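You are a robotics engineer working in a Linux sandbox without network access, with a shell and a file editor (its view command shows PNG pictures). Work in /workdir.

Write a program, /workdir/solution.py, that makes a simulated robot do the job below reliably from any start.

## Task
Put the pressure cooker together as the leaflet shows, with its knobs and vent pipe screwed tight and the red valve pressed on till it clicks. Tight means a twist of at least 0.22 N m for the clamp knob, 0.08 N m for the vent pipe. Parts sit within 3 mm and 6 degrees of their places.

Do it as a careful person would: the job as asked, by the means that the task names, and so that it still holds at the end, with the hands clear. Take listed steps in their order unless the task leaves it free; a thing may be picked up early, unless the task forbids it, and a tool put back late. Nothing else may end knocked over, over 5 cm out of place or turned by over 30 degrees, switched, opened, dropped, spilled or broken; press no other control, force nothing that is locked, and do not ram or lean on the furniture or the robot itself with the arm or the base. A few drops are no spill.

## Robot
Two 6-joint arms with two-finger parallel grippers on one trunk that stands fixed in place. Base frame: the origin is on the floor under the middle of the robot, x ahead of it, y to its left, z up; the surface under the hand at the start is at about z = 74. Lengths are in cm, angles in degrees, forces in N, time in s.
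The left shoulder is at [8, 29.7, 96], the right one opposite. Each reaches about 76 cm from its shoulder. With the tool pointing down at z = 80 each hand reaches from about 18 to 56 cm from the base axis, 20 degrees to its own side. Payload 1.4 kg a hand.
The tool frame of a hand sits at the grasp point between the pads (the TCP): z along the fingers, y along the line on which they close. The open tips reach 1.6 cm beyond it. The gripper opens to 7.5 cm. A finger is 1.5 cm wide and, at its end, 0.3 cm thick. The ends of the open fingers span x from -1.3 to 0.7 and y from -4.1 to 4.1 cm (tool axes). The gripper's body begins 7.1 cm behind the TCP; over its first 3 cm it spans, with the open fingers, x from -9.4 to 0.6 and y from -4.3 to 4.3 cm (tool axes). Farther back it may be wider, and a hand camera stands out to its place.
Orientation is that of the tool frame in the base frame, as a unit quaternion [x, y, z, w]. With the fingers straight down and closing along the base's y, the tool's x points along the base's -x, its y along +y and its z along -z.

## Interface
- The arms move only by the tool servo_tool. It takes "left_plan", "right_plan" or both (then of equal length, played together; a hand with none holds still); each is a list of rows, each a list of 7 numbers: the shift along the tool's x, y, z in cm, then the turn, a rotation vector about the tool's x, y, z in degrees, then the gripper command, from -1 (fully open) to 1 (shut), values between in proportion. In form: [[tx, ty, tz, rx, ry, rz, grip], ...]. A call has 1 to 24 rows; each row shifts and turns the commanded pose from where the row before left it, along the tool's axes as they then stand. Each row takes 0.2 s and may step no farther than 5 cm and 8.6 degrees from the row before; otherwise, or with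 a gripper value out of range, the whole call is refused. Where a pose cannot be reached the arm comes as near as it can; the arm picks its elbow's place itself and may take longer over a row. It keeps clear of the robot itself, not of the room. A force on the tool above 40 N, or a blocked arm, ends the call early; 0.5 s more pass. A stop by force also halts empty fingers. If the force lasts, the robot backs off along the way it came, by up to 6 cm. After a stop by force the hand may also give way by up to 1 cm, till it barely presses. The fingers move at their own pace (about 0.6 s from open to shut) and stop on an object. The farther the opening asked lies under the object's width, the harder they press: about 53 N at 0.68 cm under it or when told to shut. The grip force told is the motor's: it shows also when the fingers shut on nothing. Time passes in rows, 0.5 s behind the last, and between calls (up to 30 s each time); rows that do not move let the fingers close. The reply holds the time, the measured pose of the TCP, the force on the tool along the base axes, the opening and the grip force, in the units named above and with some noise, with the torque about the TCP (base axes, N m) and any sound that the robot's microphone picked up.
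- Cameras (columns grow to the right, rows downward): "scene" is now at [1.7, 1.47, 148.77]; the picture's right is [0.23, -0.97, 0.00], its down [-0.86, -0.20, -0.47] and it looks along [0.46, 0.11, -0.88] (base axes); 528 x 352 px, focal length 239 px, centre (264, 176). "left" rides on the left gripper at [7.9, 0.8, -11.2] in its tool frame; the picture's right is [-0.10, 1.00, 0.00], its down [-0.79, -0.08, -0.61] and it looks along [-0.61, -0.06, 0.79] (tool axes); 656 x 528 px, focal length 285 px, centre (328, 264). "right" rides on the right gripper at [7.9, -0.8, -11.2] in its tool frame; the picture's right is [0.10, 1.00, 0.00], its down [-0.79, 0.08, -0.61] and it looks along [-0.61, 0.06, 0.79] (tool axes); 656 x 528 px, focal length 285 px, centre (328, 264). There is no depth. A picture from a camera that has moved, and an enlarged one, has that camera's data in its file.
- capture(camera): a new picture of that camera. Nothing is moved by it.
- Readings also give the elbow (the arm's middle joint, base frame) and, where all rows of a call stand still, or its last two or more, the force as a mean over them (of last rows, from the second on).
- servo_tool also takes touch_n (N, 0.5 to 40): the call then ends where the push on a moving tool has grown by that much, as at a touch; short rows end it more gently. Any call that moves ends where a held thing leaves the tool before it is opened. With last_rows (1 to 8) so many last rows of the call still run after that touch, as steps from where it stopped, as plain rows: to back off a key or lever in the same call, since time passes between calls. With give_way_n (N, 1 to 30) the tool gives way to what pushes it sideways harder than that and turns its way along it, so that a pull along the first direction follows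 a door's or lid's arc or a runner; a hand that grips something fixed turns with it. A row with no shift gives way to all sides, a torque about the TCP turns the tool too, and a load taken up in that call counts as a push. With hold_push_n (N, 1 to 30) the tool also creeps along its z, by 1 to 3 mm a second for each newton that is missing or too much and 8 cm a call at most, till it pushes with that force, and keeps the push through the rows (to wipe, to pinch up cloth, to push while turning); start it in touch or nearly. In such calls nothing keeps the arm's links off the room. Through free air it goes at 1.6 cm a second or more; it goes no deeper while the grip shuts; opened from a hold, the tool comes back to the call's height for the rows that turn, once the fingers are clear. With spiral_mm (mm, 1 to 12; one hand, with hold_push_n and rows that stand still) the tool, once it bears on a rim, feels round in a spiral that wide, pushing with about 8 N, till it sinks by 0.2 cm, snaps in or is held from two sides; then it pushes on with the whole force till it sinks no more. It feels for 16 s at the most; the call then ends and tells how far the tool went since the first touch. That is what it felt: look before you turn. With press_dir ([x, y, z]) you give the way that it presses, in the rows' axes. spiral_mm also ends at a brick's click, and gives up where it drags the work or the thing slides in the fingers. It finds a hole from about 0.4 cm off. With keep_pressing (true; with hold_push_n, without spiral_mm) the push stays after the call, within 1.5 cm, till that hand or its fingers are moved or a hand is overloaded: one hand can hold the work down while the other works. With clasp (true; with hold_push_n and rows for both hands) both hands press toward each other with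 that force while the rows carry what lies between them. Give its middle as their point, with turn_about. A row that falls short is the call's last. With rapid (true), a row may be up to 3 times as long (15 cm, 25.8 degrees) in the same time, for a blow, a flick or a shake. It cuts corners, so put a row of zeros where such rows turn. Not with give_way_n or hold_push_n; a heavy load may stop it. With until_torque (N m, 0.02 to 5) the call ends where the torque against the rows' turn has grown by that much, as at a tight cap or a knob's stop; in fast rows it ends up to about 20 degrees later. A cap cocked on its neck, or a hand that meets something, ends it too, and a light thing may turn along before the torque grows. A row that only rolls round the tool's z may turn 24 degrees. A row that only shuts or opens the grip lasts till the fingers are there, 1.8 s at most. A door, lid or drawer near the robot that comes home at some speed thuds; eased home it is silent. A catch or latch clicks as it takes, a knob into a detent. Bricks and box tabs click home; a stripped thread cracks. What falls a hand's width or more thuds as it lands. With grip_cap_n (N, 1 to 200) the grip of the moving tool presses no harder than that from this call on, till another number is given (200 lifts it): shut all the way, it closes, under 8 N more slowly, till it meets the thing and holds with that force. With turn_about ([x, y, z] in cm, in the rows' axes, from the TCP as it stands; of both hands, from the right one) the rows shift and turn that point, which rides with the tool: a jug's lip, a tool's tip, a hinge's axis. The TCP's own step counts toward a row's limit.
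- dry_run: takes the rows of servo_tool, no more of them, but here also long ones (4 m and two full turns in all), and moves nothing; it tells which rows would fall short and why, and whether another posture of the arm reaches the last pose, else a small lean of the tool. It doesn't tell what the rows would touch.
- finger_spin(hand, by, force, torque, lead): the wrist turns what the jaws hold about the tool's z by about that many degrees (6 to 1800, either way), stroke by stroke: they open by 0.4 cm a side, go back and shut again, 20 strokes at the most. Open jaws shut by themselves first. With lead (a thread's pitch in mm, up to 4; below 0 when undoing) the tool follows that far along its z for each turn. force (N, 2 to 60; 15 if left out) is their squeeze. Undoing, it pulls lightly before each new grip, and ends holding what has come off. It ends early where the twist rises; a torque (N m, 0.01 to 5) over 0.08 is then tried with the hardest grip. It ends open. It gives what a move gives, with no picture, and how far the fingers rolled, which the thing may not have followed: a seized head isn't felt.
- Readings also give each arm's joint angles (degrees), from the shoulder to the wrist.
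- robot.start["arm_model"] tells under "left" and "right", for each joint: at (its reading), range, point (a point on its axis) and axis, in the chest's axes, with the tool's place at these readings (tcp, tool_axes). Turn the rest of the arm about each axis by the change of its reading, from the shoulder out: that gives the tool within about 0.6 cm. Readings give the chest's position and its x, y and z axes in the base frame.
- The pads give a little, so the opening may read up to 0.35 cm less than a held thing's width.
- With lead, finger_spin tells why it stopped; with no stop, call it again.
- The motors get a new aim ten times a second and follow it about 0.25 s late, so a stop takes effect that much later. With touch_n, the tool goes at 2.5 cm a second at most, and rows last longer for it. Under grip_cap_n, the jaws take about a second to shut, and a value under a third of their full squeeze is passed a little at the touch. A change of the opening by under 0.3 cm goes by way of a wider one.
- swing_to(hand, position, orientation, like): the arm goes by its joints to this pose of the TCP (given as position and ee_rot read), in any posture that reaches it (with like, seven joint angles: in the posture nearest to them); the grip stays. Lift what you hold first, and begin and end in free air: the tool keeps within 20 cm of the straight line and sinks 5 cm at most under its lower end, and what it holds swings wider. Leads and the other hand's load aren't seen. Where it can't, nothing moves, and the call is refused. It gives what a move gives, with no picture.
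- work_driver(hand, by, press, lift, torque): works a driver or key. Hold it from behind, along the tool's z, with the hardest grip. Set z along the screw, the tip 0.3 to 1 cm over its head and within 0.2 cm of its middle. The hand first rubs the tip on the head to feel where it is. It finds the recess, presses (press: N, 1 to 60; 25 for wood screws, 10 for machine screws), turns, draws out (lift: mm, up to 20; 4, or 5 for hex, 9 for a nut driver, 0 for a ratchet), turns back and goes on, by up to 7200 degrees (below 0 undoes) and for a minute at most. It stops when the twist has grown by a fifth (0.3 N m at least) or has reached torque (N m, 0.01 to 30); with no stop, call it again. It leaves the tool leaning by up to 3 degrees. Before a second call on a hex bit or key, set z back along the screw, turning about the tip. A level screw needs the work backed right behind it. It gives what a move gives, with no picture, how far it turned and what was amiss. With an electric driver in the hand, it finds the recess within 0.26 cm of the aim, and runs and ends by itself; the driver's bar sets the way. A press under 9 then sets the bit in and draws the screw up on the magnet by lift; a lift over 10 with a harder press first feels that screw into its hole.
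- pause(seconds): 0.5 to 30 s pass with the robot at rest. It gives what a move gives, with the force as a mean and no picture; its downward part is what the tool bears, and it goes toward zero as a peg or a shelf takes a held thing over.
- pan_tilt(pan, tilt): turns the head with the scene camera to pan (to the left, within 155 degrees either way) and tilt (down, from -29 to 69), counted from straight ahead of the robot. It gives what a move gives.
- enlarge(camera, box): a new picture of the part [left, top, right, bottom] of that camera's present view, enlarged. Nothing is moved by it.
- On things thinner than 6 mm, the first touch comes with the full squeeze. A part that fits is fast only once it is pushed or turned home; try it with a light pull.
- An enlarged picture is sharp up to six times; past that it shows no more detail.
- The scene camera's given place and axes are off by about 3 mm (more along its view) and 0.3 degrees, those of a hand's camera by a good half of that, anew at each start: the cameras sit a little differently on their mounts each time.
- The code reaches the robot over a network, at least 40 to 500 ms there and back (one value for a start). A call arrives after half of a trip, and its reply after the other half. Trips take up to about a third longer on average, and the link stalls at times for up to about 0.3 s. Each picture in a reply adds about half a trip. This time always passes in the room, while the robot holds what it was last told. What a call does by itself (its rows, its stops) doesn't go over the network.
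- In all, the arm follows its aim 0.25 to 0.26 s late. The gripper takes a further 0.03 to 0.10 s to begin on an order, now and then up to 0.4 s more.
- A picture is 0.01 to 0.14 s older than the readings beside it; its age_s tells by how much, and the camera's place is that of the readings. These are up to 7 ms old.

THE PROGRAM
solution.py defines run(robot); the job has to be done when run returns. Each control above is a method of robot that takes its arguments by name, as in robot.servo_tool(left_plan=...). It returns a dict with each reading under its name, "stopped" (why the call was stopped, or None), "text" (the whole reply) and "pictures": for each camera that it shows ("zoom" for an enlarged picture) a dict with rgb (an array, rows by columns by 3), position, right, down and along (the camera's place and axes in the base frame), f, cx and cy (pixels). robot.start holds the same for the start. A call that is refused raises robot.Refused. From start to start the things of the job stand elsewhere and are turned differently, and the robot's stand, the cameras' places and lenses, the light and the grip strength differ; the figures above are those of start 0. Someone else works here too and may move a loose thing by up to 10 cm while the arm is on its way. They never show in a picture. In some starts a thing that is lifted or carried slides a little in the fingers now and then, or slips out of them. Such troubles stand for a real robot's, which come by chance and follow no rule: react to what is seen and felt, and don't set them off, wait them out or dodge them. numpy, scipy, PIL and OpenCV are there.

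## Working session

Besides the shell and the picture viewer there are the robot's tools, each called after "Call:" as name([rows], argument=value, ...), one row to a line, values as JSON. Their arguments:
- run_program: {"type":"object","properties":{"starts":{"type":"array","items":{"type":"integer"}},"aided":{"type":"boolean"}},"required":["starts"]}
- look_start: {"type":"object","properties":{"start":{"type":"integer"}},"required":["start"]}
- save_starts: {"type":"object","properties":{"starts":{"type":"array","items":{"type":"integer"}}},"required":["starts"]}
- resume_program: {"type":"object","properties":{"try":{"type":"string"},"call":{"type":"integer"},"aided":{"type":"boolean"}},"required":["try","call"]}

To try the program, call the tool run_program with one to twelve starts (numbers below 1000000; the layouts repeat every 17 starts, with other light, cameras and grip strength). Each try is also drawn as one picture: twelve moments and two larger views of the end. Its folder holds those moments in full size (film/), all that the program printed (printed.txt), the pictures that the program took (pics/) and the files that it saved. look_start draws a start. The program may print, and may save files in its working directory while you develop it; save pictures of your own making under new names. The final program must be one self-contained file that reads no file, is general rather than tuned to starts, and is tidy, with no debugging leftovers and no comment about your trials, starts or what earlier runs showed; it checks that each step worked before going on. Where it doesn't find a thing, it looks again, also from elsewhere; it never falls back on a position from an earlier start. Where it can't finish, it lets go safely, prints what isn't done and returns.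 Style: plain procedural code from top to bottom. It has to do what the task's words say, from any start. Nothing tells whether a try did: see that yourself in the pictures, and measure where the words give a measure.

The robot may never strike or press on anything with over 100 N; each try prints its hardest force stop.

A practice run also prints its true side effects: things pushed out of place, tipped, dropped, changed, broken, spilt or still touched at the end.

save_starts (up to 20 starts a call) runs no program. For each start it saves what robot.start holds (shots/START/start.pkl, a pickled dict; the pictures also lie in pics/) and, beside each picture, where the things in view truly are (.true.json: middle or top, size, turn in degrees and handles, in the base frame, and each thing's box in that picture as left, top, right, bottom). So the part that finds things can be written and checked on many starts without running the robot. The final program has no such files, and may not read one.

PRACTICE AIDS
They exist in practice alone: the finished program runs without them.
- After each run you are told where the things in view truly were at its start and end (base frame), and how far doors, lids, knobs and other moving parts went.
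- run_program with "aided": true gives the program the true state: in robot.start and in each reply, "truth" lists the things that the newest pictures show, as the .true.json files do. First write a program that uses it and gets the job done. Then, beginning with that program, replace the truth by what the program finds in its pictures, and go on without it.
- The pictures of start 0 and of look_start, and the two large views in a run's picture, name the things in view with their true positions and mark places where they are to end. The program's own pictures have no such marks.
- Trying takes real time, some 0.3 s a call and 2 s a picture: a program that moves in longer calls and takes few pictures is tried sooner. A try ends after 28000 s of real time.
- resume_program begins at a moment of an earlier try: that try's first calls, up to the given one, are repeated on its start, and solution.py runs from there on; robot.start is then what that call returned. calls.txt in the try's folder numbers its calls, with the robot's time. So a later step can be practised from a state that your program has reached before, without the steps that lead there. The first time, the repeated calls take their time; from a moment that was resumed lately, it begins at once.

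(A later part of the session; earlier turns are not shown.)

Call:
run_program(starts=[850,851,853,855,856,857,859,860,861,862,864,866])

```text
start 850: the program ran to its end; ended at 1309 s after 796 calls; force stops 0; side effects: none; picture: runs/037_start850/film.png
truly, at the start (base frame, cm): pressure cooker pot middle [51.5, 5.1, 81.5], turned -90.0 degrees; steamer basket middle [40.5, -16.9, 79.1], turned -90.0 degrees; sealing ring middle [57.0, -28.9, 76.4], turned -90.0 degrees; pressure cooker lid middle [63.6, 38.0, 77.9], turned -141.0 degrees; pressure weight middle [43.5, 49.9, 75.4], turned 179.0 degrees; clamp knob middle [40.0, 34.2, 76.5], turned 130.0 degrees; clamp knob middle [34.2, 27.3, 76.5], turned -5.0 degrees; vent pipe middle [31.2, 34.6, 76.0], turned -17.0 degrees; safety valve middle [44.4, 38.3, 76.1], turned 61.0 degrees; draining board middle [49.5, 3.1, 75.0], turned -90.0 degrees
truly, at the end (base frame, cm): pressure cooker pot middle [46.7, 5.8, 81.5], turned -104.0 degrees; sealing ring middle [46.7, 5.7, 85.1], turned -120.0 degrees; pressure cooker lid middle [46.8, 5.9, 87.6], turned -104.0 degrees; pressure weight middle [51.1, 4.9, 91.1], turned 8.0 degrees; clamp knob middle [49.3, 15.9, 87.3], turned 34.0 degrees; clamp knob middle [44.2, -4.3, 87.3], turned -173.0 degrees; vent pipe middle [51.1, 4.8, 89.3], turned -53.0 degrees; safety valve middle [42.5, 6.9, 88.1], turned 32.0 degrees; serving tray middle [-1.4, 85.6, 75.0], turned 0.0 degrees
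The cooker is assembled.

start 851: the program ran to its end; ended at 1269 s after 772 calls; force stops 0; side effects: none; picture: runs/037_start851/film.png
truly, at the start (base frame, cm): pressure cooker pot middle [55.0, -12.6, 81.5], turned -90.0 degrees; steamer basket middle [44.0, -34.6, 79.1], turned -90.0 degrees; sealing ring middle [60.5, -46.6, 76.4], turned -90.0 degrees; pressure cooker lid middle [59.5, 15.9, 77.9], turned -90.0 degrees; pressure weight middle [33.9, 10.5, 75.4], turned -47.0 degrees; clamp knob middle [34.8, 18.0, 75.5], turned 47.0 degrees; clamp knob middle [47.5, 30.7, 75.4], turned -179.0 degrees; vent pipe middle [36.8, 2.4, 77.2], turned -43.0 degrees; safety valve middle [34.0, 26.9, 75.0], turned -29.0 degrees; draining board middle [53.0, -14.6, 75.0], turned -90.0 degrees
truly, at the end (base frame, cm): pressure cooker pot middle [45.7, 3.8, 81.5], turned -108.0 degrees; sealing ring middle [45.8, 3.7, 85.1], turned -18.0 degrees; pressure cooker lid middle [45.8, 3.8, 87.6], turned -108.0 degrees; pressure weight middle [49.9, 2.6, 91.1], turned -48.0 degrees; clamp knob middle [48.9, 13.7, 87.3], turned -50.0 degrees; clamp knob middle [42.6, -6.1, 87.3], turned -77.0 degrees; vent pipe middle [49.9, 2.5, 89.3], turned -29.0 degrees; safety valve middle [41.6, 5.2, 88.1], turned -39.0 degrees; serving tray middle [2.1, 67.9, 75.0], turned 0.0 degrees
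The cooker is assembled.

start 853: the program ran to its end; ended at 1318 s after 824 calls; force stops 0; side effects: none; picture: runs/037_start853/film.png
truly, at the start (base frame, cm): pressure cooker pot middle [58.6, 5.1, 81.5], turned -90.0 degrees; steamer basket middle [47.6, -16.9, 79.1], turned -90.0 degrees; sealing ring middle [64.1, -28.9, 76.4], turned -90.0 degrees; pressure cooker lid middle [63.1, 33.6, 77.9], turned -90.0 degrees; pressure weight middle [37.5, 20.6, 75.4], turned 90.0 degrees; clamp knob middle [40.0, 31.0, 76.5], turned -46.0 degrees; clamp knob middle [39.7, 45.9, 76.5], turned 64.0 degrees; vent pipe middle [51.8, 49.8, 76.0], turned 155.0 degrees; safety valve middle [37.7, 13.6, 75.0], turned 82.0 degrees; draining board middle [56.6, 3.1, 75.0], turned -90.0 degrees
truly, at the end (base frame, cm): pressure cooker pot middle [48.8, 7.6, 81.5], turned -106.0 degrees; sealing ring middle [48.8, 7.6, 85.1], turned -68.0 degrees; pressure cooker lid middle [48.8, 7.4, 87.6], turned -106.0 degrees; pressure weight middle [53.0, 6.3, 91.1], turned 81.0 degrees; clamp knob middle [46.0, -2.5, 87.3], turned 149.0 degrees; clamp knob middle [51.7, 17.6, 87.3], turned -151.0 degrees; vent pipe middle [53.0, 6.2, 89.3], turned 110.0 degrees; safety valve middle [44.6, 8.7, 88.1], turned 118.0 degrees; serving tray middle [5.6, 85.6, 75.0], turned 0.0 degrees
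The cooker is assembled.

start 855: the program ran to its end; ended at 1266 s after 758 calls; force stops 0; side effects: none; picture: runs/037_start855/film.png
truly, at the start (base frame, cm): pressure cooker pot middle [55.0, 1.6, 81.5], turned -90.0 degrees; steamer basket middle [44.0, -20.4, 79.1], turned -90.0 degrees; sealing ring middle [60.5, -32.4, 76.4], turned -90.0 degrees; pressure cooker lid middle [59.5, 30.1, 77.9], turned -90.0 degrees; pressure weight middle [44.8, 18.2, 76.6], turned -157.0 degrees; clamp knob middle [38.3, 41.8, 76.5], turned -111.0 degrees; clamp knob middle [34.8, 27.9, 75.5], turned -4.0 degrees; vent pipe middle [33.7, 36.1, 76.0], turned -108.0 degrees; safety valve middle [38.1, 34.4, 76.1], turned -152.0 degrees; draining board middle [53.0, -0.4, 75.0], turned -90.0 degrees
truly, at the end (base frame, cm): pressure cooker pot middle [50.2, 7.3, 81.5], turned -98.0 degrees; sealing ring middle [50.2, 7.2, 85.1], turned -97.0 degrees; pressure cooker lid middle [50.3, 7.4, 87.6], turned -99.0 degrees; pressure weight middle [54.6, 6.8, 91.1], turned -166.0 degrees; clamp knob middle [48.7, -3.0, 87.3], turned 70.0 degrees; clamp knob middle [51.7, 17.6, 87.3], turned -103.0 degrees; vent pipe middle [54.6, 6.7, 89.3], turned -171.0 degrees; safety valve middle [45.9, 8.0, 88.1], turned 177.0 degrees; serving tray middle [2.1, 82.1, 75.0], turned 0.0 degrees
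The cooker is assembled.

start 856: the program ran to its end; ended at 1600 s after 908 calls; force stops 0; side effects: none; picture: runs/037_start856/film.png
truly, at the start (base frame, cm): pressure cooker pot middle [48.0, 8.6, 81.5], turned -90.0 degrees; steamer basket middle [37.0, -13.4, 79.1], turned -90.0 degrees; sealing ring middle [53.5, -25.4, 76.4], turned -90.0 degrees; pressure cooker lid middle [52.5, 37.1, 77.9], turned -90.0 degrees; pressure weight middle [27.5, 15.1, 75.4], turned 175.0 degrees; clamp knob middle [31.3, 45.5, 76.5], turned 147.0 degrees; clamp knob middle [27.6, 34.7, 75.6], turned 125.0 degrees; vent pipe middle [27.4, 26.1, 76.0], turned -28.0 degrees; safety valve middle [33.1, 32.4, 76.1], turned 123.0 degrees; draining board middle [46.0, 6.6, 75.0], turned -90.0 degrees
truly, at the end (base frame, cm): pressure cooker pot middle [47.4, 8.7, 81.5], turned -99.0 degrees; sealing ring middle [47.5, 8.6, 85.1], turned -129.0 degrees; pressure cooker lid middle [47.5, 8.8, 87.6], turned -99.0 degrees; pressure weight middle [51.8, 8.1, 91.1], turned 175.0 degrees; clamp knob middle [45.8, -1.6, 87.3], turned -53.0 degrees; clamp knob middle [49.0, 19.0, 87.3], turned 68.0 degrees; vent pipe middle [51.9, 8.0, 89.3], turned 3.0 degrees; safety valve middle [43.2, 9.5, 88.1], turned 107.0 degrees
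Trying again: the left arm was stopped in row 9 (left hand): the held thing left the tool.
Trying again: the basket is not where it was.
Trying again: the hand does not get to the weight.
The cooker is assembled.

start 857: the program ran to its end; ended at 1482 s after 1109 calls; force stops 0; side effects: none; picture: runs/037_start857/film.png
truly, at the start (base frame, cm): pressure cooker pot middle [62.1, -5.5, 81.5], turned -90.0 degrees; steamer basket middle [47.7, -27.5, 79.1], turned -137.0 degrees; sealing ring middle [67.6, -39.5, 76.4], turned -90.0 degrees; pressure cooker lid middle [66.6, 23.0, 77.9], turned -90.0 degrees; pressure weight middle [41.1, -18.2, 75.4], turned -125.0 degrees; clamp knob middle [46.6, 16.8, 76.5], turned -85.0 degrees; clamp knob middle [53.1, 37.7, 75.5], turned -142.0 degrees; vent pipe middle [50.4, 10.3, 77.2], turned -158.0 degrees; safety valve middle [43.6, 34.7, 76.1], turned 90.0 degrees
truly, at the end (base frame, cm): pressure cooker pot middle [52.1, 3.4, 81.5], turned -114.0 degrees; sealing ring middle [52.1, 3.4, 85.1], turned -62.0 degrees; pressure cooker lid middle [52.2, 3.5, 87.6], turned -114.0 degrees; pressure weight middle [56.3, 1.7, 91.1], turned -136.0 degrees; clamp knob middle [56.2, 12.9, 87.3], turned 174.0 degrees; clamp knob middle [47.9, -6.1, 87.3], turned -48.0 degrees; vent pipe middle [56.2, 1.7, 89.3], turned -119.0 degrees; safety valve middle [48.1, 5.2, 88.1], turned 58.0 degrees; serving tray middle [9.2, 75.0, 75.0], turned 0.0 degrees
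Trying again: the right arm was stopped in row 8 (right hand): the held thing left the tool.
The cooker is assembled.

start 859: the program ran to its end; ended at 1544 s after 919 calls; force stops 0; side effects: none; picture: runs/037_start859/film.png
truly, at the start (base frame, cm): pressure cooker pot middle [55.0, 1.6, 81.5], turned -90.0 degrees; steamer basket middle [44.0, -20.4, 79.1], turned -90.0 degrees; sealing ring middle [60.5, -32.4, 76.4], turned -90.0 degrees; pressure cooker lid middle [59.5, 30.1, 77.9], turned -90.0 degrees; pressure weight middle [37.6, 13.2, 76.6], turned 57.0 degrees; clamp knob middle [34.8, 27.4, 75.5], turned -12.0 degrees; clamp knob middle [42.5, 30.6, 76.5], turned -90.0 degrees; vent pipe middle [39.5, 45.0, 76.0], turned 77.0 degrees; safety valve middle [33.8, -3.8, 75.0], turned -147.0 degrees; draining board middle [53.0, -0.4, 75.0], turned -90.0 degrees
truly, at the end (base frame, cm): pressure cooker pot middle [47.7, 6.4, 81.5], turned -106.0 degrees; sealing ring middle [47.6, 6.4, 85.1], turned -99.0 degrees; pressure cooker lid middle [47.7, 6.5, 87.6], turned -106.0 degrees; pressure weight middle [51.9, 5.3, 91.1], turned 62.0 degrees; clamp knob middle [50.5, 16.4, 87.3], turned -114.0 degrees; clamp knob middle [44.8, -3.6, 87.3], turned 87.0 degrees; vent pipe middle [51.9, 5.3, 89.3], turned -45.0 degrees; safety valve middle [43.5, 7.7, 88.1], turned -119.0 degrees; serving tray middle [2.1, 82.1, 75.0], turned 0.0 degrees
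The cooker is assembled.

start 860: the program ran to its end; ended at 1111 s after 738 calls; force stops 0; side effects: none; picture: runs/037_start860/film.png
truly, at the start (base frame, cm): pressure cooker pot middle [55.0, 1.6, 81.5], turned -90.0 degrees; steamer basket middle [44.0, -20.4, 79.1], turned -90.0 degrees; sealing ring middle [60.5, -32.4, 76.4], turned -90.0 degrees; pressure cooker lid middle [59.5, 30.1, 77.9], turned -90.0 degrees; pressure weight middle [33.3, 33.0, 75.4], turned -92.0 degrees; clamp knob middle [46.6, 45.0, 75.6], turned 74.0 degrees; clamp knob middle [40.8, 21.7, 76.5], turned 73.0 degrees; vent pipe middle [34.4, 23.0, 76.0], turned -50.0 degrees; safety valve middle [33.9, -10.8, 75.0], turned -8.0 degrees; draining board middle [53.0, -0.4, 75.0], turned -90.0 degrees
truly, at the end (base frame, cm): pressure cooker pot middle [46.8, 4.2, 81.5], turned -104.0 degrees; pressure cooker lid middle [46.8, 4.3, 87.6], turned -104.0 degrees; pressure weight middle [51.0, 3.2, 91.1], turned -19.0 degrees; clamp knob middle [49.3, 14.3, 87.3], turned -112.0 degrees; clamp knob middle [44.3, -5.9, 87.3], turned -77.0 degrees; vent pipe middle [51.1, 3.2, 89.3], turned -64.0 degrees; safety valve middle [42.5, 5.4, 88.1], turned 8.0 degrees; serving tray middle [2.1, 82.1, 75.0], turned 0.0 degrees
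The cooker is assembled.

start 861: the program ran to its end; ended at 1285 s after 841 calls; force stops 0; side effects: cooker weight on the floor; picture: runs/037_start861/film.png
truly, at the start (base frame, cm): pressure cooker pot middle [48.0, 8.6, 81.5], turned -90.0 degrees; steamer basket middle [37.0, -13.4, 79.1], turned -90.0 degrees; sealing ring middle [53.5, -25.4, 76.4], turned -90.0 degrees; pressure cooker lid middle [52.5, 37.1, 77.9], turned -90.0 degrees; pressure weight middle [29.3, 25.7, 76.6], turned -44.0 degrees; clamp knob middle [34.0, 57.7, 75.3], turned 145.0 degrees; clamp knob middle [40.4, 53.7, 75.3], turned -130.0 degrees; vent pipe middle [27.5, 14.4, 76.0], turned -44.0 degrees; safety valve middle [27.7, 45.4, 75.0], turned 166.0 degrees; draining board middle [46.0, 6.6, 75.0], turned -90.0 degrees
truly, at the end (base frame, cm): pressure cooker pot middle [47.2, 8.5, 81.5], turned -100.0 degrees; pressure cooker lid middle [47.2, 8.6, 87.6], turned -101.0 degrees; clamp knob middle [45.3, -1.7, 87.3], turned 10.0 degrees; clamp knob middle [49.0, 18.8, 87.3], turned 29.0 degrees; vent pipe middle [51.5, 7.8, 89.3], turned -135.0 degrees; safety valve middle [42.9, 9.4, 88.1], turned 157.0 degrees
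Trying again: the left arm was stopped in row 8 (left hand): the held thing left the tool.
Stopped: the weight is nowhere to be seen. Not done: weight put on.

start 862: the program ran to its end; ended at 1242 s after 813 calls; force stops 0; side effects: none; picture: runs/037_start862/film.png
truly, at the start (base frame, cm): pressure cooker pot middle [56.1, 8.4, 81.5], turned -90.0 degrees; steamer basket middle [45.0, -13.6, 79.1], turned -90.0 degrees; sealing ring middle [61.4, -25.7, 76.4], turned -90.0 degrees; pressure cooker lid middle [59.0, 48.3, 77.9], turned -47.0 degrees; pressure weight middle [33.8, 32.4, 75.4], turned -92.0 degrees; clamp knob middle [45.8, 34.4, 76.5], turned -63.0 degrees; clamp knob middle [47.9, 40.1, 76.5], turned -148.0 degrees; vent pipe middle [34.1, 42.2, 75.1], turned 77.0 degrees; safety valve middle [41.7, 18.0, 76.1], turned -90.0 degrees; draining board middle [54.1, 6.4, 75.0], turned -90.0 degrees
truly, at the end (base frame, cm): pressure cooker pot middle [46.9, 9.1, 81.5], turned -113.0 degrees; sealing ring middle [46.9, 9.0, 85.1], turned -98.0 degrees; pressure cooker lid middle [46.9, 9.2, 87.6], turned -113.0 degrees; pressure weight middle [50.9, 7.6, 91.1], turned -23.0 degrees; clamp knob middle [50.9, 18.7, 87.3], turned 164.0 degrees; clamp knob middle [42.9, -0.5, 87.3], turned 15.0 degrees; vent pipe middle [51.0, 7.5, 89.3], turned -142.0 degrees; safety valve middle [42.9, 10.9, 88.2], turned -135.0 degrees
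The cooker is assembled.

start 864: the program ran to its end; ended at 1425 s after 870 calls; force stops 0; side effects: none; picture: runs/037_start864/film.png
truly, at the start (base frame, cm): pressure cooker pot middle [62.1, 1.6, 81.5], turned -90.0 degrees; steamer basket middle [47.4, -22.8, 79.1], turned 42.0 degrees; sealing ring middle [67.6, -32.4, 76.4], turned -90.0 degrees; pressure cooker lid middle [66.6, 30.1, 77.9], turned -90.0 degrees; pressure weight middle [43.4, 23.1, 76.6], turned -53.0 degrees; clamp knob middle [43.1, 38.5, 76.5], turned 64.0 degrees; clamp knob middle [49.0, 18.7, 76.5], turned 77.0 degrees; vent pipe middle [52.4, 45.6, 76.0], turned -58.0 degrees; safety valve middle [45.2, 13.6, 76.1], turned 0.0 degrees; draining board middle [60.1, -0.4, 75.0], turned -90.0 degrees
truly, at the end (base frame, cm): pressure cooker pot middle [51.7, 4.1, 81.5], turned -111.0 degrees; sealing ring middle [51.8, 4.1, 85.1], turned -67.0 degrees; pressure cooker lid middle [51.7, 4.2, 87.6], turned -112.0 degrees; pressure weight middle [55.7, 2.5, 91.1], turned -65.0 degrees; clamp knob middle [55.4, 13.8, 87.3], turned -65.0 degrees; clamp knob middle [48.0, -5.6, 87.3], turned -73.0 degrees; vent pipe middle [55.8, 2.6, 89.3], turned -162.0 degrees; safety valve middle [47.6, 5.8, 88.1], turned -6.0 degrees; serving tray middle [9.2, 82.1, 75.0], turned 0.0 degrees
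Trying again: the left arm was stopped in row 8 (left hand): the held thing left the tool.
The cooker is assembled.

start 866: the program ran to its end; ended at 1177 s after 786 calls; force stops 0; side effects: none; picture: runs/037_start866/film.png
truly, at the start (base frame, cm): pressure cooker pot middle [62.1, 1.6, 81.5], turned -90.0 degrees; steamer basket middle [47.0, -20.1, 79.1], turned 124.0 degrees; sealing ring middle [67.6, -32.4, 76.4], turned -90.0 degrees; pressure cooker lid middle [66.6, 30.1, 77.9], turned -90.0 degrees; pressure weight middle [44.3, 20.6, 76.6], turned 98.0 degrees; clamp knob middle [45.8, 38.2, 76.5], turned -112.0 degrees; clamp knob middle [49.6, 30.6, 76.5], turned -90.0 degrees; vent pipe middle [41.6, 16.1, 76.0], turned -104.0 degrees; safety valve middle [40.7, 24.2, 75.0], turned 63.0 degrees; draining board middle [60.1, -0.4, 75.0], turned -90.0 degrees
truly, at the end (base frame, cm): pressure cooker pot middle [50.8, 3.9, 81.5], turned -118.0 degrees; sealing ring middle [50.9, 3.9, 85.1], turned -65.0 degrees; pressure cooker lid middle [50.8, 3.8, 87.6], turned -118.0 degrees; pressure weight middle [54.6, 1.7, 91.1], turned 79.0 degrees; clamp knob middle [45.9, -5.3, 87.3], turned 60.0 degrees; clamp knob middle [55.8, 13.0, 87.3], turned 167.0 degrees; vent pipe middle [54.7, 1.7, 89.3], turned -55.0 degrees; safety valve middle [46.9, 5.8, 88.1], turned 50.0 degrees; serving tray middle [9.2, 82.1, 75.0], turned 0.0 degrees
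The cooker is assembled.
```

```bash
cd /workdir; tail -40 runs/037_start861/log.txt | cut -c1-220; tail -25 runs/037_start861/calls.txt | cut -c1-200
```

```text
[797 1208s] cand [24.14 -1.66] knob -20 0.20/79 tilt 96 margin -15 | weight -17 0.28/97 tilt 97 margin -17
[798 1208s] cand [24.14 -6.26] knob -9 0.35/88 tilt 44 margin -8 | weight -6 0.39/97 tilt 94 margin -8
[799 1208s] cand [24.14  0.94] knob -19 0.24/91 tilt 40 margin -18 | weight -21 0.20/82 tilt 89 margin -17
[799 1208s] travel [ 42.  22. 102.] via 0 lack 0.0
[801 1219s] look OK 2 hand [-0.08 -0.    0.04] [ 0.07 -0.06  0.11] board:0.85/147 pot:0.81/122 lid:0.80/257 knob:0.84/41 knob:0.85/35 vent:0.82/28 valve:0.84/34 pot (47.25, 8.89, -10.0)
[802 1219s] travel [ 40.  42. 102.] via 0 lack 0.0
[804 1222s] look OK 2 hand [-0.1   0.07  0.02] [-0.01  0.03  0.04] board:0.87/95 pot:0.84/49 lid:0.79/76 knob:0.83/52 pot (47.25, 8.89, -10.0)
[806 1222s] cand [62.34  6.74] knob -8 0.41/194 tilt 100 margin -14 | weight -18 0.38/269 tilt 4 margin -13
[806 1222s] travel [ 50.  14. 102.] via 0 lack 0.0
[808 1229s] look OK 2 hand [ 0.06 -0.07  0.  ] [ 0.01  0.02 -0.09] board:0.86/147 pot:0.86/30 lid:0.78/243 knob:0.83/42 vent:0.85/41 valve:0.80/57 pot (47.25, 8.89, -10.0)
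[810 1229s] cand [54.94 15.54] knob 4 0.48/109 tilt 119 margin 1 | weight -10 0.36/103 tilt 97 margin 3
[811 1229s] cand [63.54  9.54] knob -87 0.06/224 tilt 63 margin 4 | weight -140 0.04/344 tilt 92 margin -42
[812 1229s] cand [ 49.34 -18.26] knob -47 0.18/176 tilt 63 margin 7 | weight -18 0.39/305 tilt 91 margin -16
[812 1229s] travel [ 34.   8. 102.] via 0 lack 0.0
[814 1239s] look OK 2 hand [-0.07  0.   -0.08] [0.02 0.25 0.04] board:0.88/136 pot:0.79/117 lid:0.82/230 knob:0.85/46 knob:0.86/13 vent:0.84/26 valve:0.77/36 pot (47.25, 8.89, -10.0)
[816 1239s] cand [24.14  6.54] knob 15 0.52/222 tilt 88 margin 5 | weight 6 0.50/141 tilt 90 margin 4
[817 1239s] cand [24.14 -2.06] knob -33 0.27/185 tilt 92 margin -39 | weight -37 0.30/244 tilt 88 margin -35
[818 1239s] cand [59.94 24.14] knob -18 0.38/271 tilt 45 margin -15 | weight -13 0.36/146 tilt 93 margin -21
[818 1239s] travel [ 12.02  54.99 101.01] via 0 lack 0.0
[819 1251s] resync left [-0.04  0.04 -0.08] [ 0.14 -0.38 -0.48]
[819 1251s] travel [ 42. -22. 102.] via 0 lack 0.0
[821 1255s] look OK 2 hand [ 0.11 -0.06 -0.  ] [ 0.14  0.1  -0.09] board:0.86/142 pot:0.82/98 lid:0.76/165 knob:0.87/26 knob:0.86/37 vent:0.86/24 valve:0.78/24 pot (47.25, 8.89, -10.0)
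[823 1255s] cand [53.14  2.74] knob -26 0.30/175 tilt 88 margin -17 | weight -24 0.34/217 tilt 89 margin -24
[823 1255s] travel [ 40. -42. 102.] via 0 lack 0.0
[825 1261s] look OK 2 hand [-0.   -0.05 -0.  ] [-0.13  0.01 -0.12] board:0.88/87 pot
[826 1261s] travel [ 50. -14. 102.] via 0 lack 0.0
[828 1264s] look OK 2 hand [-0.01  0.07  0.02] [0.04 0.05 0.19] board:0.86/150 pot:0.81/110 lid:0.79/191 knob:0.85/30 knob:0.86/43 vent:0.85/27 valve:0.78/25 pot (47.25, 8.89, -10.0)
[830 1264s] cand [51.14  0.74] knob -18 0.34/160 tilt 91 margin -8 | weight -6 0.42/168 tilt 90 margin 1
[831 1264s] cand [54.14  3.74] knob -28 0.28/162 tilt 90 margin -7 | weight -50 0.16/175 tilt 101 margin -5
[831 1264s] travel [ 34.  -8. 102.] via 0 lack 0.0
[833 1271s] look OK 2 hand [-0.08  0.12  0.04] [-0.04  0.2   0.21] board:0.88/183 pot:0.82/75 lid:0.77/113 knob:0.86/34 vent:0.87/22 pot (47.25, 8.89, -10.0)
[835 1271s] cand [24.14 -7.26] knob 12 0.59/88 tilt 91 margin 1 | weight 7 0.50/127 tilt 90 margin 7
[836 1271s] cand [24.14 -4.66] knob 5 0.49/120 tilt 95 margin 5 | weight -9 0.37/106 tilt 92 margin -3
[837 1271s] cand [24.14  6.54] knob -15 0.34/131 tilt 88 margin -14 | weight -13 0.35/135 tilt 88 margin -24
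[838 1271s] cand [24.14  9.14] knob -13 0.32/100 tilt 92 margin -13 | weight -13 0.36/135 tilt 88 margin -15
[839 1271s] cand [24.94 -9.66] knob 15 0.67/67 tilt 90 margin 6 | weight 14 0.62/81 tilt 88 margin 5
[839 1271s] travel [ 12.02 -55.01 101.01] via 0 lack 0.0
[840 1285s] resync right [-0.04 -0.   -0.14] [0.07 0.04 0.46]
[840 1285s] SURVEY board:46.1,6.9,75.2 pot:47.3,8.9,75.3y-10 weight:MISSING
[840 1285s] FINAL [] real 2791 cpu 213 {'servo_tool': (518, 1986.3), 'pan_tilt': (1, 1.7), 'capture': (159, 285.3), 'enlarge': (163, 248.3)}
817 1242.2 s enlarge
818 1244.4 s enlarge
819 1251.4 s servo_tool
820 1255.2 s servo_tool
821 1255.3 s capture
822 1255.8 s capture
823 1256.9 s enlarge
824 1260.8 s servo_tool
825 1260.8 s capture
826 1261.0 s capture
827 1264.5 s servo_tool
828 1264.6 s capture
829 1265.1 s capture
830 1266.2 s enlarge
831 1268.0 s enlarge
832 1271.4 s servo_tool
833 1271.5 s capture
834 1272.0 s capture
835 1273.0 s enlarge
836 1274.5 s enlarge
837 1276.2 s enlarge
838 1277.8 s enlarge
839 1279.4 s enlarge
840 1285.1 s servo_tool
841 1285.3 s capture
```

View /workdir/runs/037_start861/film.png

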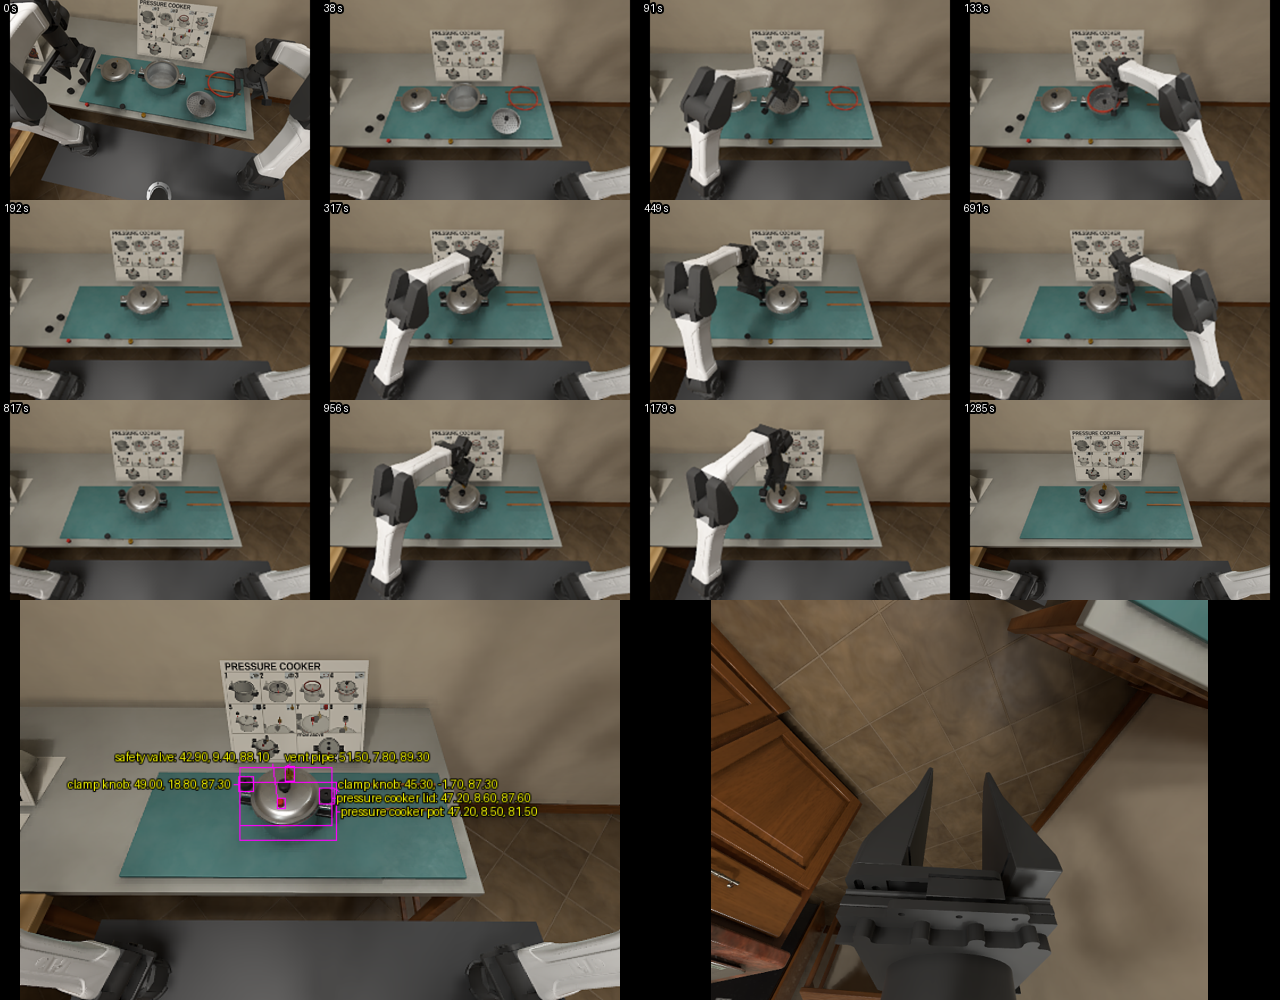

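```bash
cd /workdir && cat src/d_arm.py
```

```text
# ---------------------------------------------------------------- the arms

UPPER_ARM, FOREARM, FOREARM_BEND, WRIST_LINK = 26.4, 25.23, 13.75, 7.38
WRIST_TO_TCP = np.array([4.38, 0.0, 16.65])
JOINT_RANGES = np.array([(-110, 110), (-88, 118), (2, 170), (-88, 88), (-88, 88), (-118, 118)])
LONGEST_SPAN = UPPER_ARM + FOREARM - 0.8   # a nearly straight elbow makes the arm unsteady
# Spread of the unknown differences between where a hand is read and where it is: joint offsets,
# sag, tilt and shift of the arm's foot, shift of the tool, and a part that each move renews.
ERROR_SPREAD = np.array([1, 1.5, 2, 1.5, 1.5, 3.5] + [0.8] * 3 + [0.5] * 2 + [0.55] * 3
                        + [0.15] * 3 + [0.1] * 3 + [0.35] * 3)


class Unfinished(Exception):
    """The job cannot go on."""


class Upset(Exception):
    """Something is not as it was thought to be; it is worth another look and another try."""


def camera_mount(picture, tool):
    """Where a hand's camera sits in the tool frame, made out from how it sees the open fingers."""
    view, fingers = make_view(picture), Thing("fingers", tool)
    given = view.pose
    fit_edges([view], [fingers], [freedom([view], [0.2] * 3, [0.2] * 3)], (7, 5, 3.5, 2.5, 1.8, 1.3))
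    return inv(tool) @ (view.pose if fingers.score > 0.7 else given)


def make_arm(start, side):
    model = start["arm_model"][side]
    chest = np.array(start["chest position"])
    foot = chest + [*model["point"][0][:2], model["point"][1][2]]
    tool = pose(start[f"{side}_position"], Rotation.from_quat(start[f"{side}_ee_rot"]).as_matrix())
    return SimpleNamespace(side=side, sign=1 if side == "left" else -1, foot=foot,
                           camera=camera_mount(start["pictures"][side], tool),
                           error=np.zeros(len(ERROR_SPREAD)), spread=np.diag(ERROR_SPREAD ** 2),
                           aim=tool, droop=np.zeros(6), grip=-1.0, held=None, hold=None, taken_at=None)


def joints_for(arm, T):
    """Joint angles that come nearest to a tool pose, and the slack (about cm) to the limits of reach."""
    wrist = T[:3, 3] - T[:3, :3] @ WRIST_TO_TCP - arm.foot
    swing = heading(wrist)
    M = rot([0, 0, -swing]) @ T[:3, :3]
    pitch = np.arctan2(M[0, 2], M[2, 2]) % (2 * np.pi)
    out = np.hypot(wrist[0], wrist[1]) - 2 - WRIST_LINK * np.sin(pitch)
    up = wrist[2] - WRIST_LINK * np.cos(pitch)
    span = np.hypot(out, up)
    bend = np.arccos(np.clip((min(span, LONGEST_SPAN) ** 2 - UPPER_ARM ** 2 - FOREARM ** 2)
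                             / (2 * UPPER_ARM * FOREARM), -1, 1))
    shoulder = np.arctan2(out, up) - np.arctan2(FOREARM * np.sin(bend),
                                                UPPER_ARM + FOREARM * np.cos(bend))
    shoulder, elbow = np.degrees(shoulder), np.degrees(bend) + FOREARM_BEND
    q = np.array([swing, shoulder, elbow, np.degrees(pitch) - shoulder - elbow,
                  -np.degrees(np.arcsin(np.clip(M[1, 2], -1, 1))),
                  np.degrees(np.arctan2(M[1, 0], M[1, 1]))])
    free = min((q - JOINT_RANGES[:, 0]).min(), (JOINT_RANGES[:, 1] - q).min())
    return q, min(LONGEST_SPAN - span, free / 4)


def chain(arm, q):
    """The tool pose at these joint angles, with a point and the axis of each joint."""
    base = rot([0, 0, q[0]])
    points = [arm.foot, arm.foot + 2 * base[:, 0]]
    for length, angle in ((UPPER_ARM, q[1]), (FOREARM, q[1] + q[2] - FOREARM_BEND),
                          (WRIST_LINK, sum(q[1:4]))):
        points.append(points[-1] + length * (base @ rot([0, angle, 0]))[:, 2])
    wrist = base @ rot([0, sum(q[1:4]), 0]) @ rot([q[4], 0, 0])
    R = wrist @ rot([0, 0, q[5]])
    axes = np.array([UP, base[:, 1], base[:, 1], base[:, 1], wrist[:, 0], R[:, 2]])
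    return pose(points[-1] + R @ WRIST_TO_TCP, R), np.array(points + points[-1:]), axes


def error_terms(arm, T):
    """How each unknown of the arm's error shifts (cm) and turns (radians) the tool at T."""
    _, points, axes = chain(arm, joints_for(arm, T)[0])
    points, axes = np.vstack([points, arm.foot, arm.foot]), np.vstack([axes, np.eye(3)[:2]])
    turns = np.radians(np.c_[np.cross(axes, T[:3, 3] - points), axes].T)
    levers = (np.cross(T[:3, 3] - 12 * T[:3, 2] - points, -UP) * axes).sum(1) / 40
    shifts = np.eye(6)[:, :3]
    return np.hstack([turns[:, :6], (turns * levers)[:, 1:4], turns[:, 6:], shifts,
                      shifts @ T[:3, :3], shifts, np.radians(np.eye(6)[:, 3:])])


def corrected(arm, T, sign=1):
    """The true pose for a read one; with sign -1, the reading for a true pose."""
    return twisted(T, sign * error_terms(arm, T) @ arm.error)


def with_droop(arm, T):
    return twisted(corrected(arm, T, -1), arm.droop)


def command_for(arm, T):
    """The pose to command for the hand to come to a true pose, or as near to it as it can reach."""
    q = joints_for(arm, with_droop(arm, T))[0]
    return chain(arm, np.clip(q, *(JOINT_RANGES + [0.5, -0.5]).T))[0]


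def reading(job, arm, name):
    return np.array(job.now[f"{arm.side}_{name}"], float)


def read_pose(job, arm):
    return pose(reading(job, arm, "position"), Rotation.from_quat(reading(job, arm, "ee_rot")).as_matrix())


def hand_pose(job, arm):
    return corrected(arm, read_pose(job, arm))


def gap_of(job, arm):
    return float(reading(job, arm, "finger_gap"))


def rows_through(poses, grip, step):
    """Rows that lead through the poses in steps of at most `step` cm and 8.2 degrees."""
    rows = []
    for A, B in zip(poses, poses[1:]):
        count = max(1, int(np.ceil(max(norm(B[:3, 3] - A[:3, 3]) / step,
                                       norm(rotvec(B @ inv(A))) / min(8.2, 4 * step)))))
        for k in range(count):
            change = inv(blend(A, B, k / count)) @ blend(A, B, (k + 1) / count)
            rows.append([*map(float, change[:3, 3]), *map(float, rotvec(change)), float(grip)])
    return rows


def fell_short(job):
    return "out of reach" in job.now["text"]


def track_command(job, arm, rows):
    """Keeps track of the commanded pose; a touch leaves its orientation as the rows had it."""
    stop = job.now["stopped"] or ""
    touch = re.search(r"row (\d+).*on the row's line", stop)
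    for row in rows[:int(touch[1])] if touch else rows:
        arm.aim = arm.aim @ pose(row[:3], rot(row[3:6]))
    if stop or fell_short(job):
        measured = twisted(read_pose(job, arm), arm.droop)
        arm.aim = pose(measured[:3, 3], (arm.aim if touch else measured)[:3, :3])


def play(job, arm, rows, **options):
    """Runs rows; gives the reason of an early stop, or None."""
    before = read_pose(job, arm)
    for first in range(0, len(rows), 24):
        job.now = job.robot.servo_tool(**{f"{arm.side}_plan": rows[first:first + 24]}, **options)
        job.heard += [line for line in job.now["text"].splitlines() if line.startswith("heard")]
        dev_call(job, arm, rows[first:first + 24])  # DEV
        track_command(job, arm, rows[first:first + 24])
        if job.now["stopped"] or fell_short(job):
            break
    change = twist_between(before, read_pose(job, arm))
    kept = np.exp(-norm(change[:3]) / 15 - 1.5 * norm(change[3:]) - 0.1)
    fade = np.r_[np.ones(len(ERROR_SPREAD) - 6), np.full(6, kept)]
    arm.error = arm.error * fade
    arm.spread = arm.spread * np.outer(fade, fade) + np.diag((1 - fade ** 2) * ERROR_SPREAD ** 2)
    if arm.held:
        arm.held.pose = hand_pose(job, arm) @ arm.hold
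    return job.now["stopped"]


def move(job, arm, targets, step=3.0, dwell=0, **options):
    """Commands the hand through true poses, in straight lines, then to rest for `dwell` rows."""
    poses = [arm.aim] + [command_for(arm, T) for T in targets]
    rows = rows_through(poses, arm.grip, step) + [[0, 0, 0, 0, 0, 0, arm.grip]] * dwell
    return play(job, arm, rows, **options)


def learn_droop(job, arm):
    """In free air: takes up by how much the soft joints leave the hand off its command."""
    miss = twist_between(read_pose(job, arm), arm.aim) - arm.droop
    arm.droop = arm.droop + miss * np.interp(norm(miss[:3]), (0.2, 0.6), (0.6, 0.9))


def settle(job, arm, target, within=0.12, tries=4, **options):
    """Moves through free air to a true pose and works off what the joints' friction leaves."""
    for _ in range(tries):
        stop = move(job, arm, [target], 1.5, **options)
        miss = twist_between(hand_pose(job, arm), target)
        there = norm(miss[:2]) < within and abs(miss[2]) < 1.5 * within and norm(miss[3:]) < 0.02
        if "leant on" in job.now["text"]:
            return "the arm leans on something"
        if stop or there or fell_short(job):
            return stop
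        if reading(job, arm, "wrist_force") @ unit(miss[:3]) < -10:
            return "the hand bears on something"
        learn_droop(job, arm)
    return None


def set_gap(job, arm, gap, **options):
    arm.grip = float(np.clip(1 - 2 * gap / FULL_GAP, -1, 1))
    play(job, arm, [[0, 0, 0, 0, 0, 0, arm.grip]], **options)


def room_for(job, balls, ignore=(), table=True):
    """The least distance from balls (x, y, z, radius) to the things, the table and the robot."""
    points, radii = balls[:, :3], balls[:, 3]
    beam = np.maximum(points[:, 0] - 15.7, points[:, 2] - 87)
    feet = np.hypot(points[:, 0] - 6, np.abs(points[:, 1]) - 30) - 6
    least = (np.min([beam, feet] + [points[:, 2] - TABLE_Z] * table, axis=0) - radii).min()
    for thing in job.things.values():
        near = np.linalg.norm(points - thing.pose[:3, 3], axis=1) - radii < thing.shape.size + 4
        if near.any() and thing not in ignore:
            least = min(least, (distance_to(thing, points[near]) - radii[near]).min())
    return float(least)


def balls_at(arm, T, gap):
    """The hand at a pose, and the motor that stands out from its wrist, as balls in the room."""
    balls = hand_balls(gap)
    _, points, axes = chain(arm, joints_for(arm, T)[0])
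    motor = [(*(points[4] - out * axes[4]), 3.4) for out in (5.5, 8)]
    return np.vstack([np.c_[apply(T, balls[:, :3]), balls[:, 3]], motor])


def hand_room(job, arm, T, gap, ignore=()):
    return room_for(job, balls_at(arm, T, gap), ignore)


def thing_room(job, thing, T, ignore=()):
    skin = apply(T, thing.shape.skin)
    return room_for(job, np.c_[skin, np.zeros(len(skin))], [thing, *ignore])


def by_joints(arm, A, B):
    """Poses after A up to B along which the joints turn evenly, each one row apart or less."""
    qa, qb = joints_for(arm, A)[0], joints_for(arm, B)[0]
    coarse = [chain(arm, qa + t * (qb - qa))[0] for t in np.linspace(0, 1, 9)]
    rows = max(max(norm(Q[:3, 3] - P[:3, 3]) / 3.9, norm(rotvec(Q @ inv(P))) / 8)
               for P, Q in zip(coarse, coarse[1:]))
    count = int(8 * rows) + 1
    return [chain(arm, qa + (k + 1) / count * (qb - qa))[0] for k in range(count)]


def raised(arm, T, z):
    """A pose at height z or more over T, drawn in and leaning as far as the reach asks."""
    T = shifted(T, max(0, z - T[2, 3]) * UP)
    outward = toward(heading(T[:3, 3] - arm.foot))
    for _ in range(12):
        if joints_for(arm, with_droop(arm, T))[1] > 0.25:
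            break
        T = shifted(turned(T, 2 * np.cross(outward, UP)), -0.4 * outward)
    return T


def way_to(job, arm, target):
    """Poses that lead the hand to a true pose, no higher than the things in the way ask."""
    start, gap = hand_pose(job, arm), gap_of(job, arm)
    load = [arm.held] if arm.held else []

    def room(T):
        return min([hand_room(job, arm, T, gap, load)] + [thing_room(job, t, T @ arm.hold) for t in load])

    at_start, at_end = room(start), room(target)
    best = None
    for z in (0, 82, 85, 88, 91, 94, 97, 100, 104):
        stations = [start] + [raised(arm, T, z) for T in (start, target) if T[2, 3] < z] + [target]
        path = [T for A, B in zip(stations, stations[1:]) for T in by_joints(arm, A, B)]
        lack = 0.0
        for A, B in zip([start] + path, path):
            for T in (blend(A, B, 0.5), B):
                wanted = min(1.8, at_start + 0.25 * norm(T[:3, 3] - start[:3, 3]) - 0.2,
                             at_end + 0.25 * norm(T[:3, 3] - target[:3, 3]) - 0.2)
                lack = max(lack, wanted - room(T))
        if best is None or lack < best[0]:
            best = (lack, path)
        if lack <= 0:
            break
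    dev_note(job, "travel", target[:3, 3], "via", z, "lack", round(best[0], 2))  # DEV
    return best[1]


def travel(job, arm, target):
    """Takes the hand through free air to a true pose."""
    for _ in range(3):
        if move(job, arm, way_to(job, arm, target), 4.2):
            raise Upset(f"the {arm.side} arm was {job.now['stopped'].split(';')[0]}")
        there = norm((twisted(read_pose(job, arm), arm.droop) - command_for(arm, target))[:3, 3]) < 2
        learn_droop(job, arm)
        if there:
            return
    raise Upset(f"the {arm.side} arm does not get where it should")


def park(job, arm):
    """Takes an empty hand to its own side, out of the scene camera's way.

    There it rests on its command, so what is thought of the command is set right by the reading.
    """
    aside = tool_pose(arm.foot + [6, 25 * arm.sign, 5], 76 * arm.sign, 0)
    if norm(hand_pose(job, arm)[:3, 3] - aside[:3, 3]) > 4:
        travel(job, arm, aside)
        dev_note(job, "resync", arm.side, (arm.aim - read_pose(job, arm))[:3, 3], rotvec(arm.aim @ inv(read_pose(job, arm))))  # DEV
        arm.aim, arm.droop = read_pose(job, arm), np.zeros(6)
```

```bash
cd /workdir && for f in $(grep -l "held thing left" runs/*/log.txt); do echo "== $f"; grep -B7 -A3 "Trying again.*held thing left" $f | cut -c1-200; done 2>/dev/null | tail -150
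```

```text
== runs/032_start347/log.txt
== runs/033_start524/log.txt
[815 1330s] look OK 2 hand [ 0.01 -0.03  0.04] [-0.11 -0.07 -0.16] board:0.87/89 valve:0.76/302 pot
[818 1334s] look OK 2 hand [ 0.03 -0.05 -0.02] [ 0.03  0.01 -0.12] board:0.87/80 valve:0.84/57 pot
[820 1337s] picked valve gap 1.78
[822 1337s] look OK 2 hand [-0.   -0.03 -0.02] [-0.09  0.05 -0.01] board:0.87/113 valve:0.76/195(0.17) pot
[822 1337s] hold [-0.5   0.24  2.09] lean 21.0
[822 1337s] travel [47.82  4.91 91.96] via 94 lack 0.0
[823 1340s] call 14 [52.76 26.67 94.2 ] F [ 2.5  0.1 -0.2] T [-0.05  0.04  0.02] gap 0.0 stopped in row 9 (left hand): the held thing left the tool; the commanded p ['heard: thud']
[823 1340s] Trying again: the left arm was stopped in row 9 (left hand): the held thing left the tool
[825 1343s] travel [ 12.01  55.   101.  ] via 0 lack 0.0
[826 1347s] resync left [-0.21 -0.07  0.2 ] [-0.26  0.23 -0.14]
[830 1347s] cand [52.52 38.27] valve 17 0.81/48 tilt 1 margin 3
== runs/035_start686/log.txt
[809 1378s] look OK 2 hand [0.02 0.18 0.05] [-0.06  0.06  0.25] board:0.76/119 pot:0.82/97 weight:0.82/334(0.16) pot (48.66, 9.16, -11.4)
[813 1382s] look OK 2 hand [-0.17 -0.   -0.07] [-0.07  0.17 -0.13] board:0.80/88 weight:0.80/84 pot
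[815 1385s] picked weight gap 2.67
[817 1385s] look OK 2 hand [ 0.   -0.02 -0.02] [ 0.16 -0.01 -0.03] board:0.79/119 pot:0.81/100 weight:0.81/237 pot (48.66, 9.16, -11.4)
[817 1385s] hold [-0.45 -0.24  2.29] lean 30.0
[817 1385s] travel [52.65  8.2  95.13] via 97 lack 0.0
[818 1389s] call 13 [44.03  1.11 97.19] F [ 1.5 -1.4  0.3] T [0.03 0.04 0.01] gap 0.0 stopped in row 11 (left hand): the held thing left the tool; the commanded  
[818 1389s] Trying again: the left arm was stopped in row 11 (left hand): the held thing left the tool
[820 1391s] travel [ 11.99  55.02 100.98] via 0 lack 0.0
[822 1398s] resync left [-0.41  0.06  0.62] [ 0.45  0.27 -0.23]
[826 1398s] cand [33.6  -5.13] knob 8 0.57/65 tilt 84 margin 1 | weight 37 0.83/99 tilt 0 margin 22
== runs/037_start856/log.txt
[48 88s] look OK 2 hand [0.05 0.05 0.02] [ 0.13 -0.19 -0.03] board:0.81/105 basket:0.78/307 ring:0.82/133 pot
[50 91s] look OK 2 hand [0.06 0.04 0.  ] [ 0.14 -0.13  0.05] board:0.81/98 basket:0.77/295 ring:0.81/105 pot
[52 94s] picked basket gap 2.07
[53 94s] look OK 2 hand [ 0.    0.03 -0.1 ] [ 0.25  0.17 -0.03] board:0.83/102 basket:0.76/277 ring:0.83/80 pot
[53 94s] hold [-0.26  0.34  7.43] lean 24.7
[53 94s] travel [46.65  7.97 94.21] via 97 lack 0.0
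[54 98s] call 12 [42.23 -5.48 97.53] F [-0.7  2.4 -1.8] T [-0.01 -0.05 -0.04] gap 0.0 stopped in row 9 (left hand): the held thing left the tool; the commanded p 
[54 98s] Trying again: the left arm was stopped in row 9 (left hand): the held thing left the tool
[56 100s] travel [ 11.99  55.01 101.  ] via 104 lack 0.0
[58 109s] resync left [ 0.07 -0.3  -0.18] [-0.27 -0.68  0.62]
[62 109s] SURVEY board:46.5,6.5,75.2 pot:47.1,7.7,75.3y1 basket:37.1,-13.0,75.3 ring:54.0,-25.6,76.0 lid:53.0,37.0,75.4y-0 left knob:29.1,34.8,74.9/51 right knob:31.8,45.5,75.2 vent pipe:27.9,26.0,74.
== runs/037_start857/log.txt
[109 154s] look OK 2 hand [ 0.02 -0.11  0.04] [ 0.17 -0.11 -0.2 ] board:0.78/111 pot:0.77/141 basket:0.69/312 ring:0.83/215 weight:0.69/62 pot (51.23, 3.53, -3.2)
[112 157s] look OK 2 hand [-0.    0.11 -0.02] [-0.03  0.08 -0.12] board:0.55/84 pot:0.77/139 basket:0.72/268 ring:0.75/184 weight:0.76/86 pot (51.23, 3.53, -3.2)
[114 160s] picked basket gap 2.07
[115 160s] look OK 2 hand [-0.   -0.08 -0.07] [ 0.1   0.05 -0.08] board:0.71/104 pot:0.75/145 basket:0.70/259 ring:0.82/150 weight:0.71/74 pot (51.23, 3.53, -3.2)
[115 160s] hold [-0.44 -0.08  7.41] lean 39.8
[115 160s] travel [50.86  3.31 94.15] via 97 lack 0.0
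[116 162s] call 14 [ 50.5  -20.65  98.1 ] F [ 2.1 -0.1  0.1] T [-0.01  0.02 -0.01] gap 0.0 stopped in row 8 (right hand): the held thing left the tool; the commanded  
[116 162s] Trying again: the right arm was stopped in row 8 (right hand): the held thing left the tool
[118 164s] travel [ 12. -55. 101.] via 0 lack 0.0
[119 169s] resync right [ 0.01  0.18 -0.46] [ 0.2  -0.57  0.15]
[123 169s] SURVEY board:59.9,-6.9,75.2 pot:51.2,3.5,75.2y-3 basket:48.5,-26.0,75.0 ring:67.4,-39.0,76.0 lid:66.2,23.5,75.3y0 left knob:47.0,27.2,75.2 right knob:52.8,38.0,74.2/12 vent pipe:48.7,33.2,7
== runs/037_start861/log.txt
[782 1194s] look OK 2 hand [0.04 0.01 0.02] [-0.08  0.03  0.22] board:0.85/141 weight:0.82/342 pot
[784 1196s] look OK 2 hand [-0.02 -0.   -0.03] [ 0.08  0.11 -0.01] board:0.82/57 weight:0.85/85 pot
[786 1199s] picked weight gap 2.69
[788 1199s] look OK 2 hand [-0.01  0.   -0.01] [0.   0.02 0.01] board:0.86/159 weight:0.83/242 pot
[788 1199s] hold [-0.2   0.32  2.48] lean 24.6
[788 1199s] travel [51.31  8.23 95.33] via 91 lack 0.0
[789 1202s] call 12 [37.08 22.86 94.57] F [1.8 0.4 0.6] T [-0.01 -0.03  0.01] gap 0.0 stopped in row 8 (left hand): the held thing left the tool; the commanded p ['heard: thud, thud, thud']
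[789 1202s] Trying again: the left arm was stopped in row 8 (left hand): the held thing left the tool
[791 1204s] travel [ 12.02  54.99 101.01] via 0 lack 0.0
[792 1208s] resync left [-0.02 -0.11 -0.07] [0.11 0.16 0.69]
[796 1208s] cand [24.14 61.34] knob 9 0.65/47 tilt 102 margin 2 | weight 9 0.64/46 tilt 94 margin 2
== runs/037_start864/log.txt
[818 1359s] look OK 2 hand [0.03 0.03 0.02] [-0.05 -0.    0.13] board:0.87/182 pot:0.76/70 lid:0.81/37 knob:0.87/7 weight:0.82/335 pot (51.69, 4.13, -20.6)
[820 1362s] look OK 2 hand [-0.05  0.05 -0.02] [-0.04 -0.02  0.02] board:0.87/147 pot:0.81/48 knob:0.69/5 weight:0.85/76 pot (51.69, 4.13, -20.6)
[822 1365s] picked weight gap 2.7
[824 1365s] look OK 2 hand [ 0.01  0.05 -0.03] [0.06 0.15 0.14] board:0.87/198 pot:0.78/108 lid:0.81/36 knob:0.74/9 weight:0.83/251(0.10) pot (51.69, 4.13, -20.6)
[824 1365s] hold [-0.61  0.11  2.3 ] lean 39.5
[824 1365s] travel [55.38  2.76 95.06] via 94 lack 0.0
[825 1368s] call 11 [47.06 19.04 95.59] F [ 1.9 -0.8  0.8] T [-0.05 -0.03 -0.03] gap 0.0 stopped in row 8 (left hand): the held thing left the tool; the commanded p 
[825 1368s] Trying again: the left arm was stopped in row 8 (left hand): the held thing left the tool
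[827 1371s] travel [ 12.  55. 101.] via 100 lack 0.0
[828 1376s] resync left [ 0.24 -0.14 -0.29] [-0.27 -0.66  0.18]
[832 1376s] cand [44.45 22.22] knob 12 0.62/71 tilt 36 margin 0 | weight 34 0.80/98 tilt 0 margin 20
```

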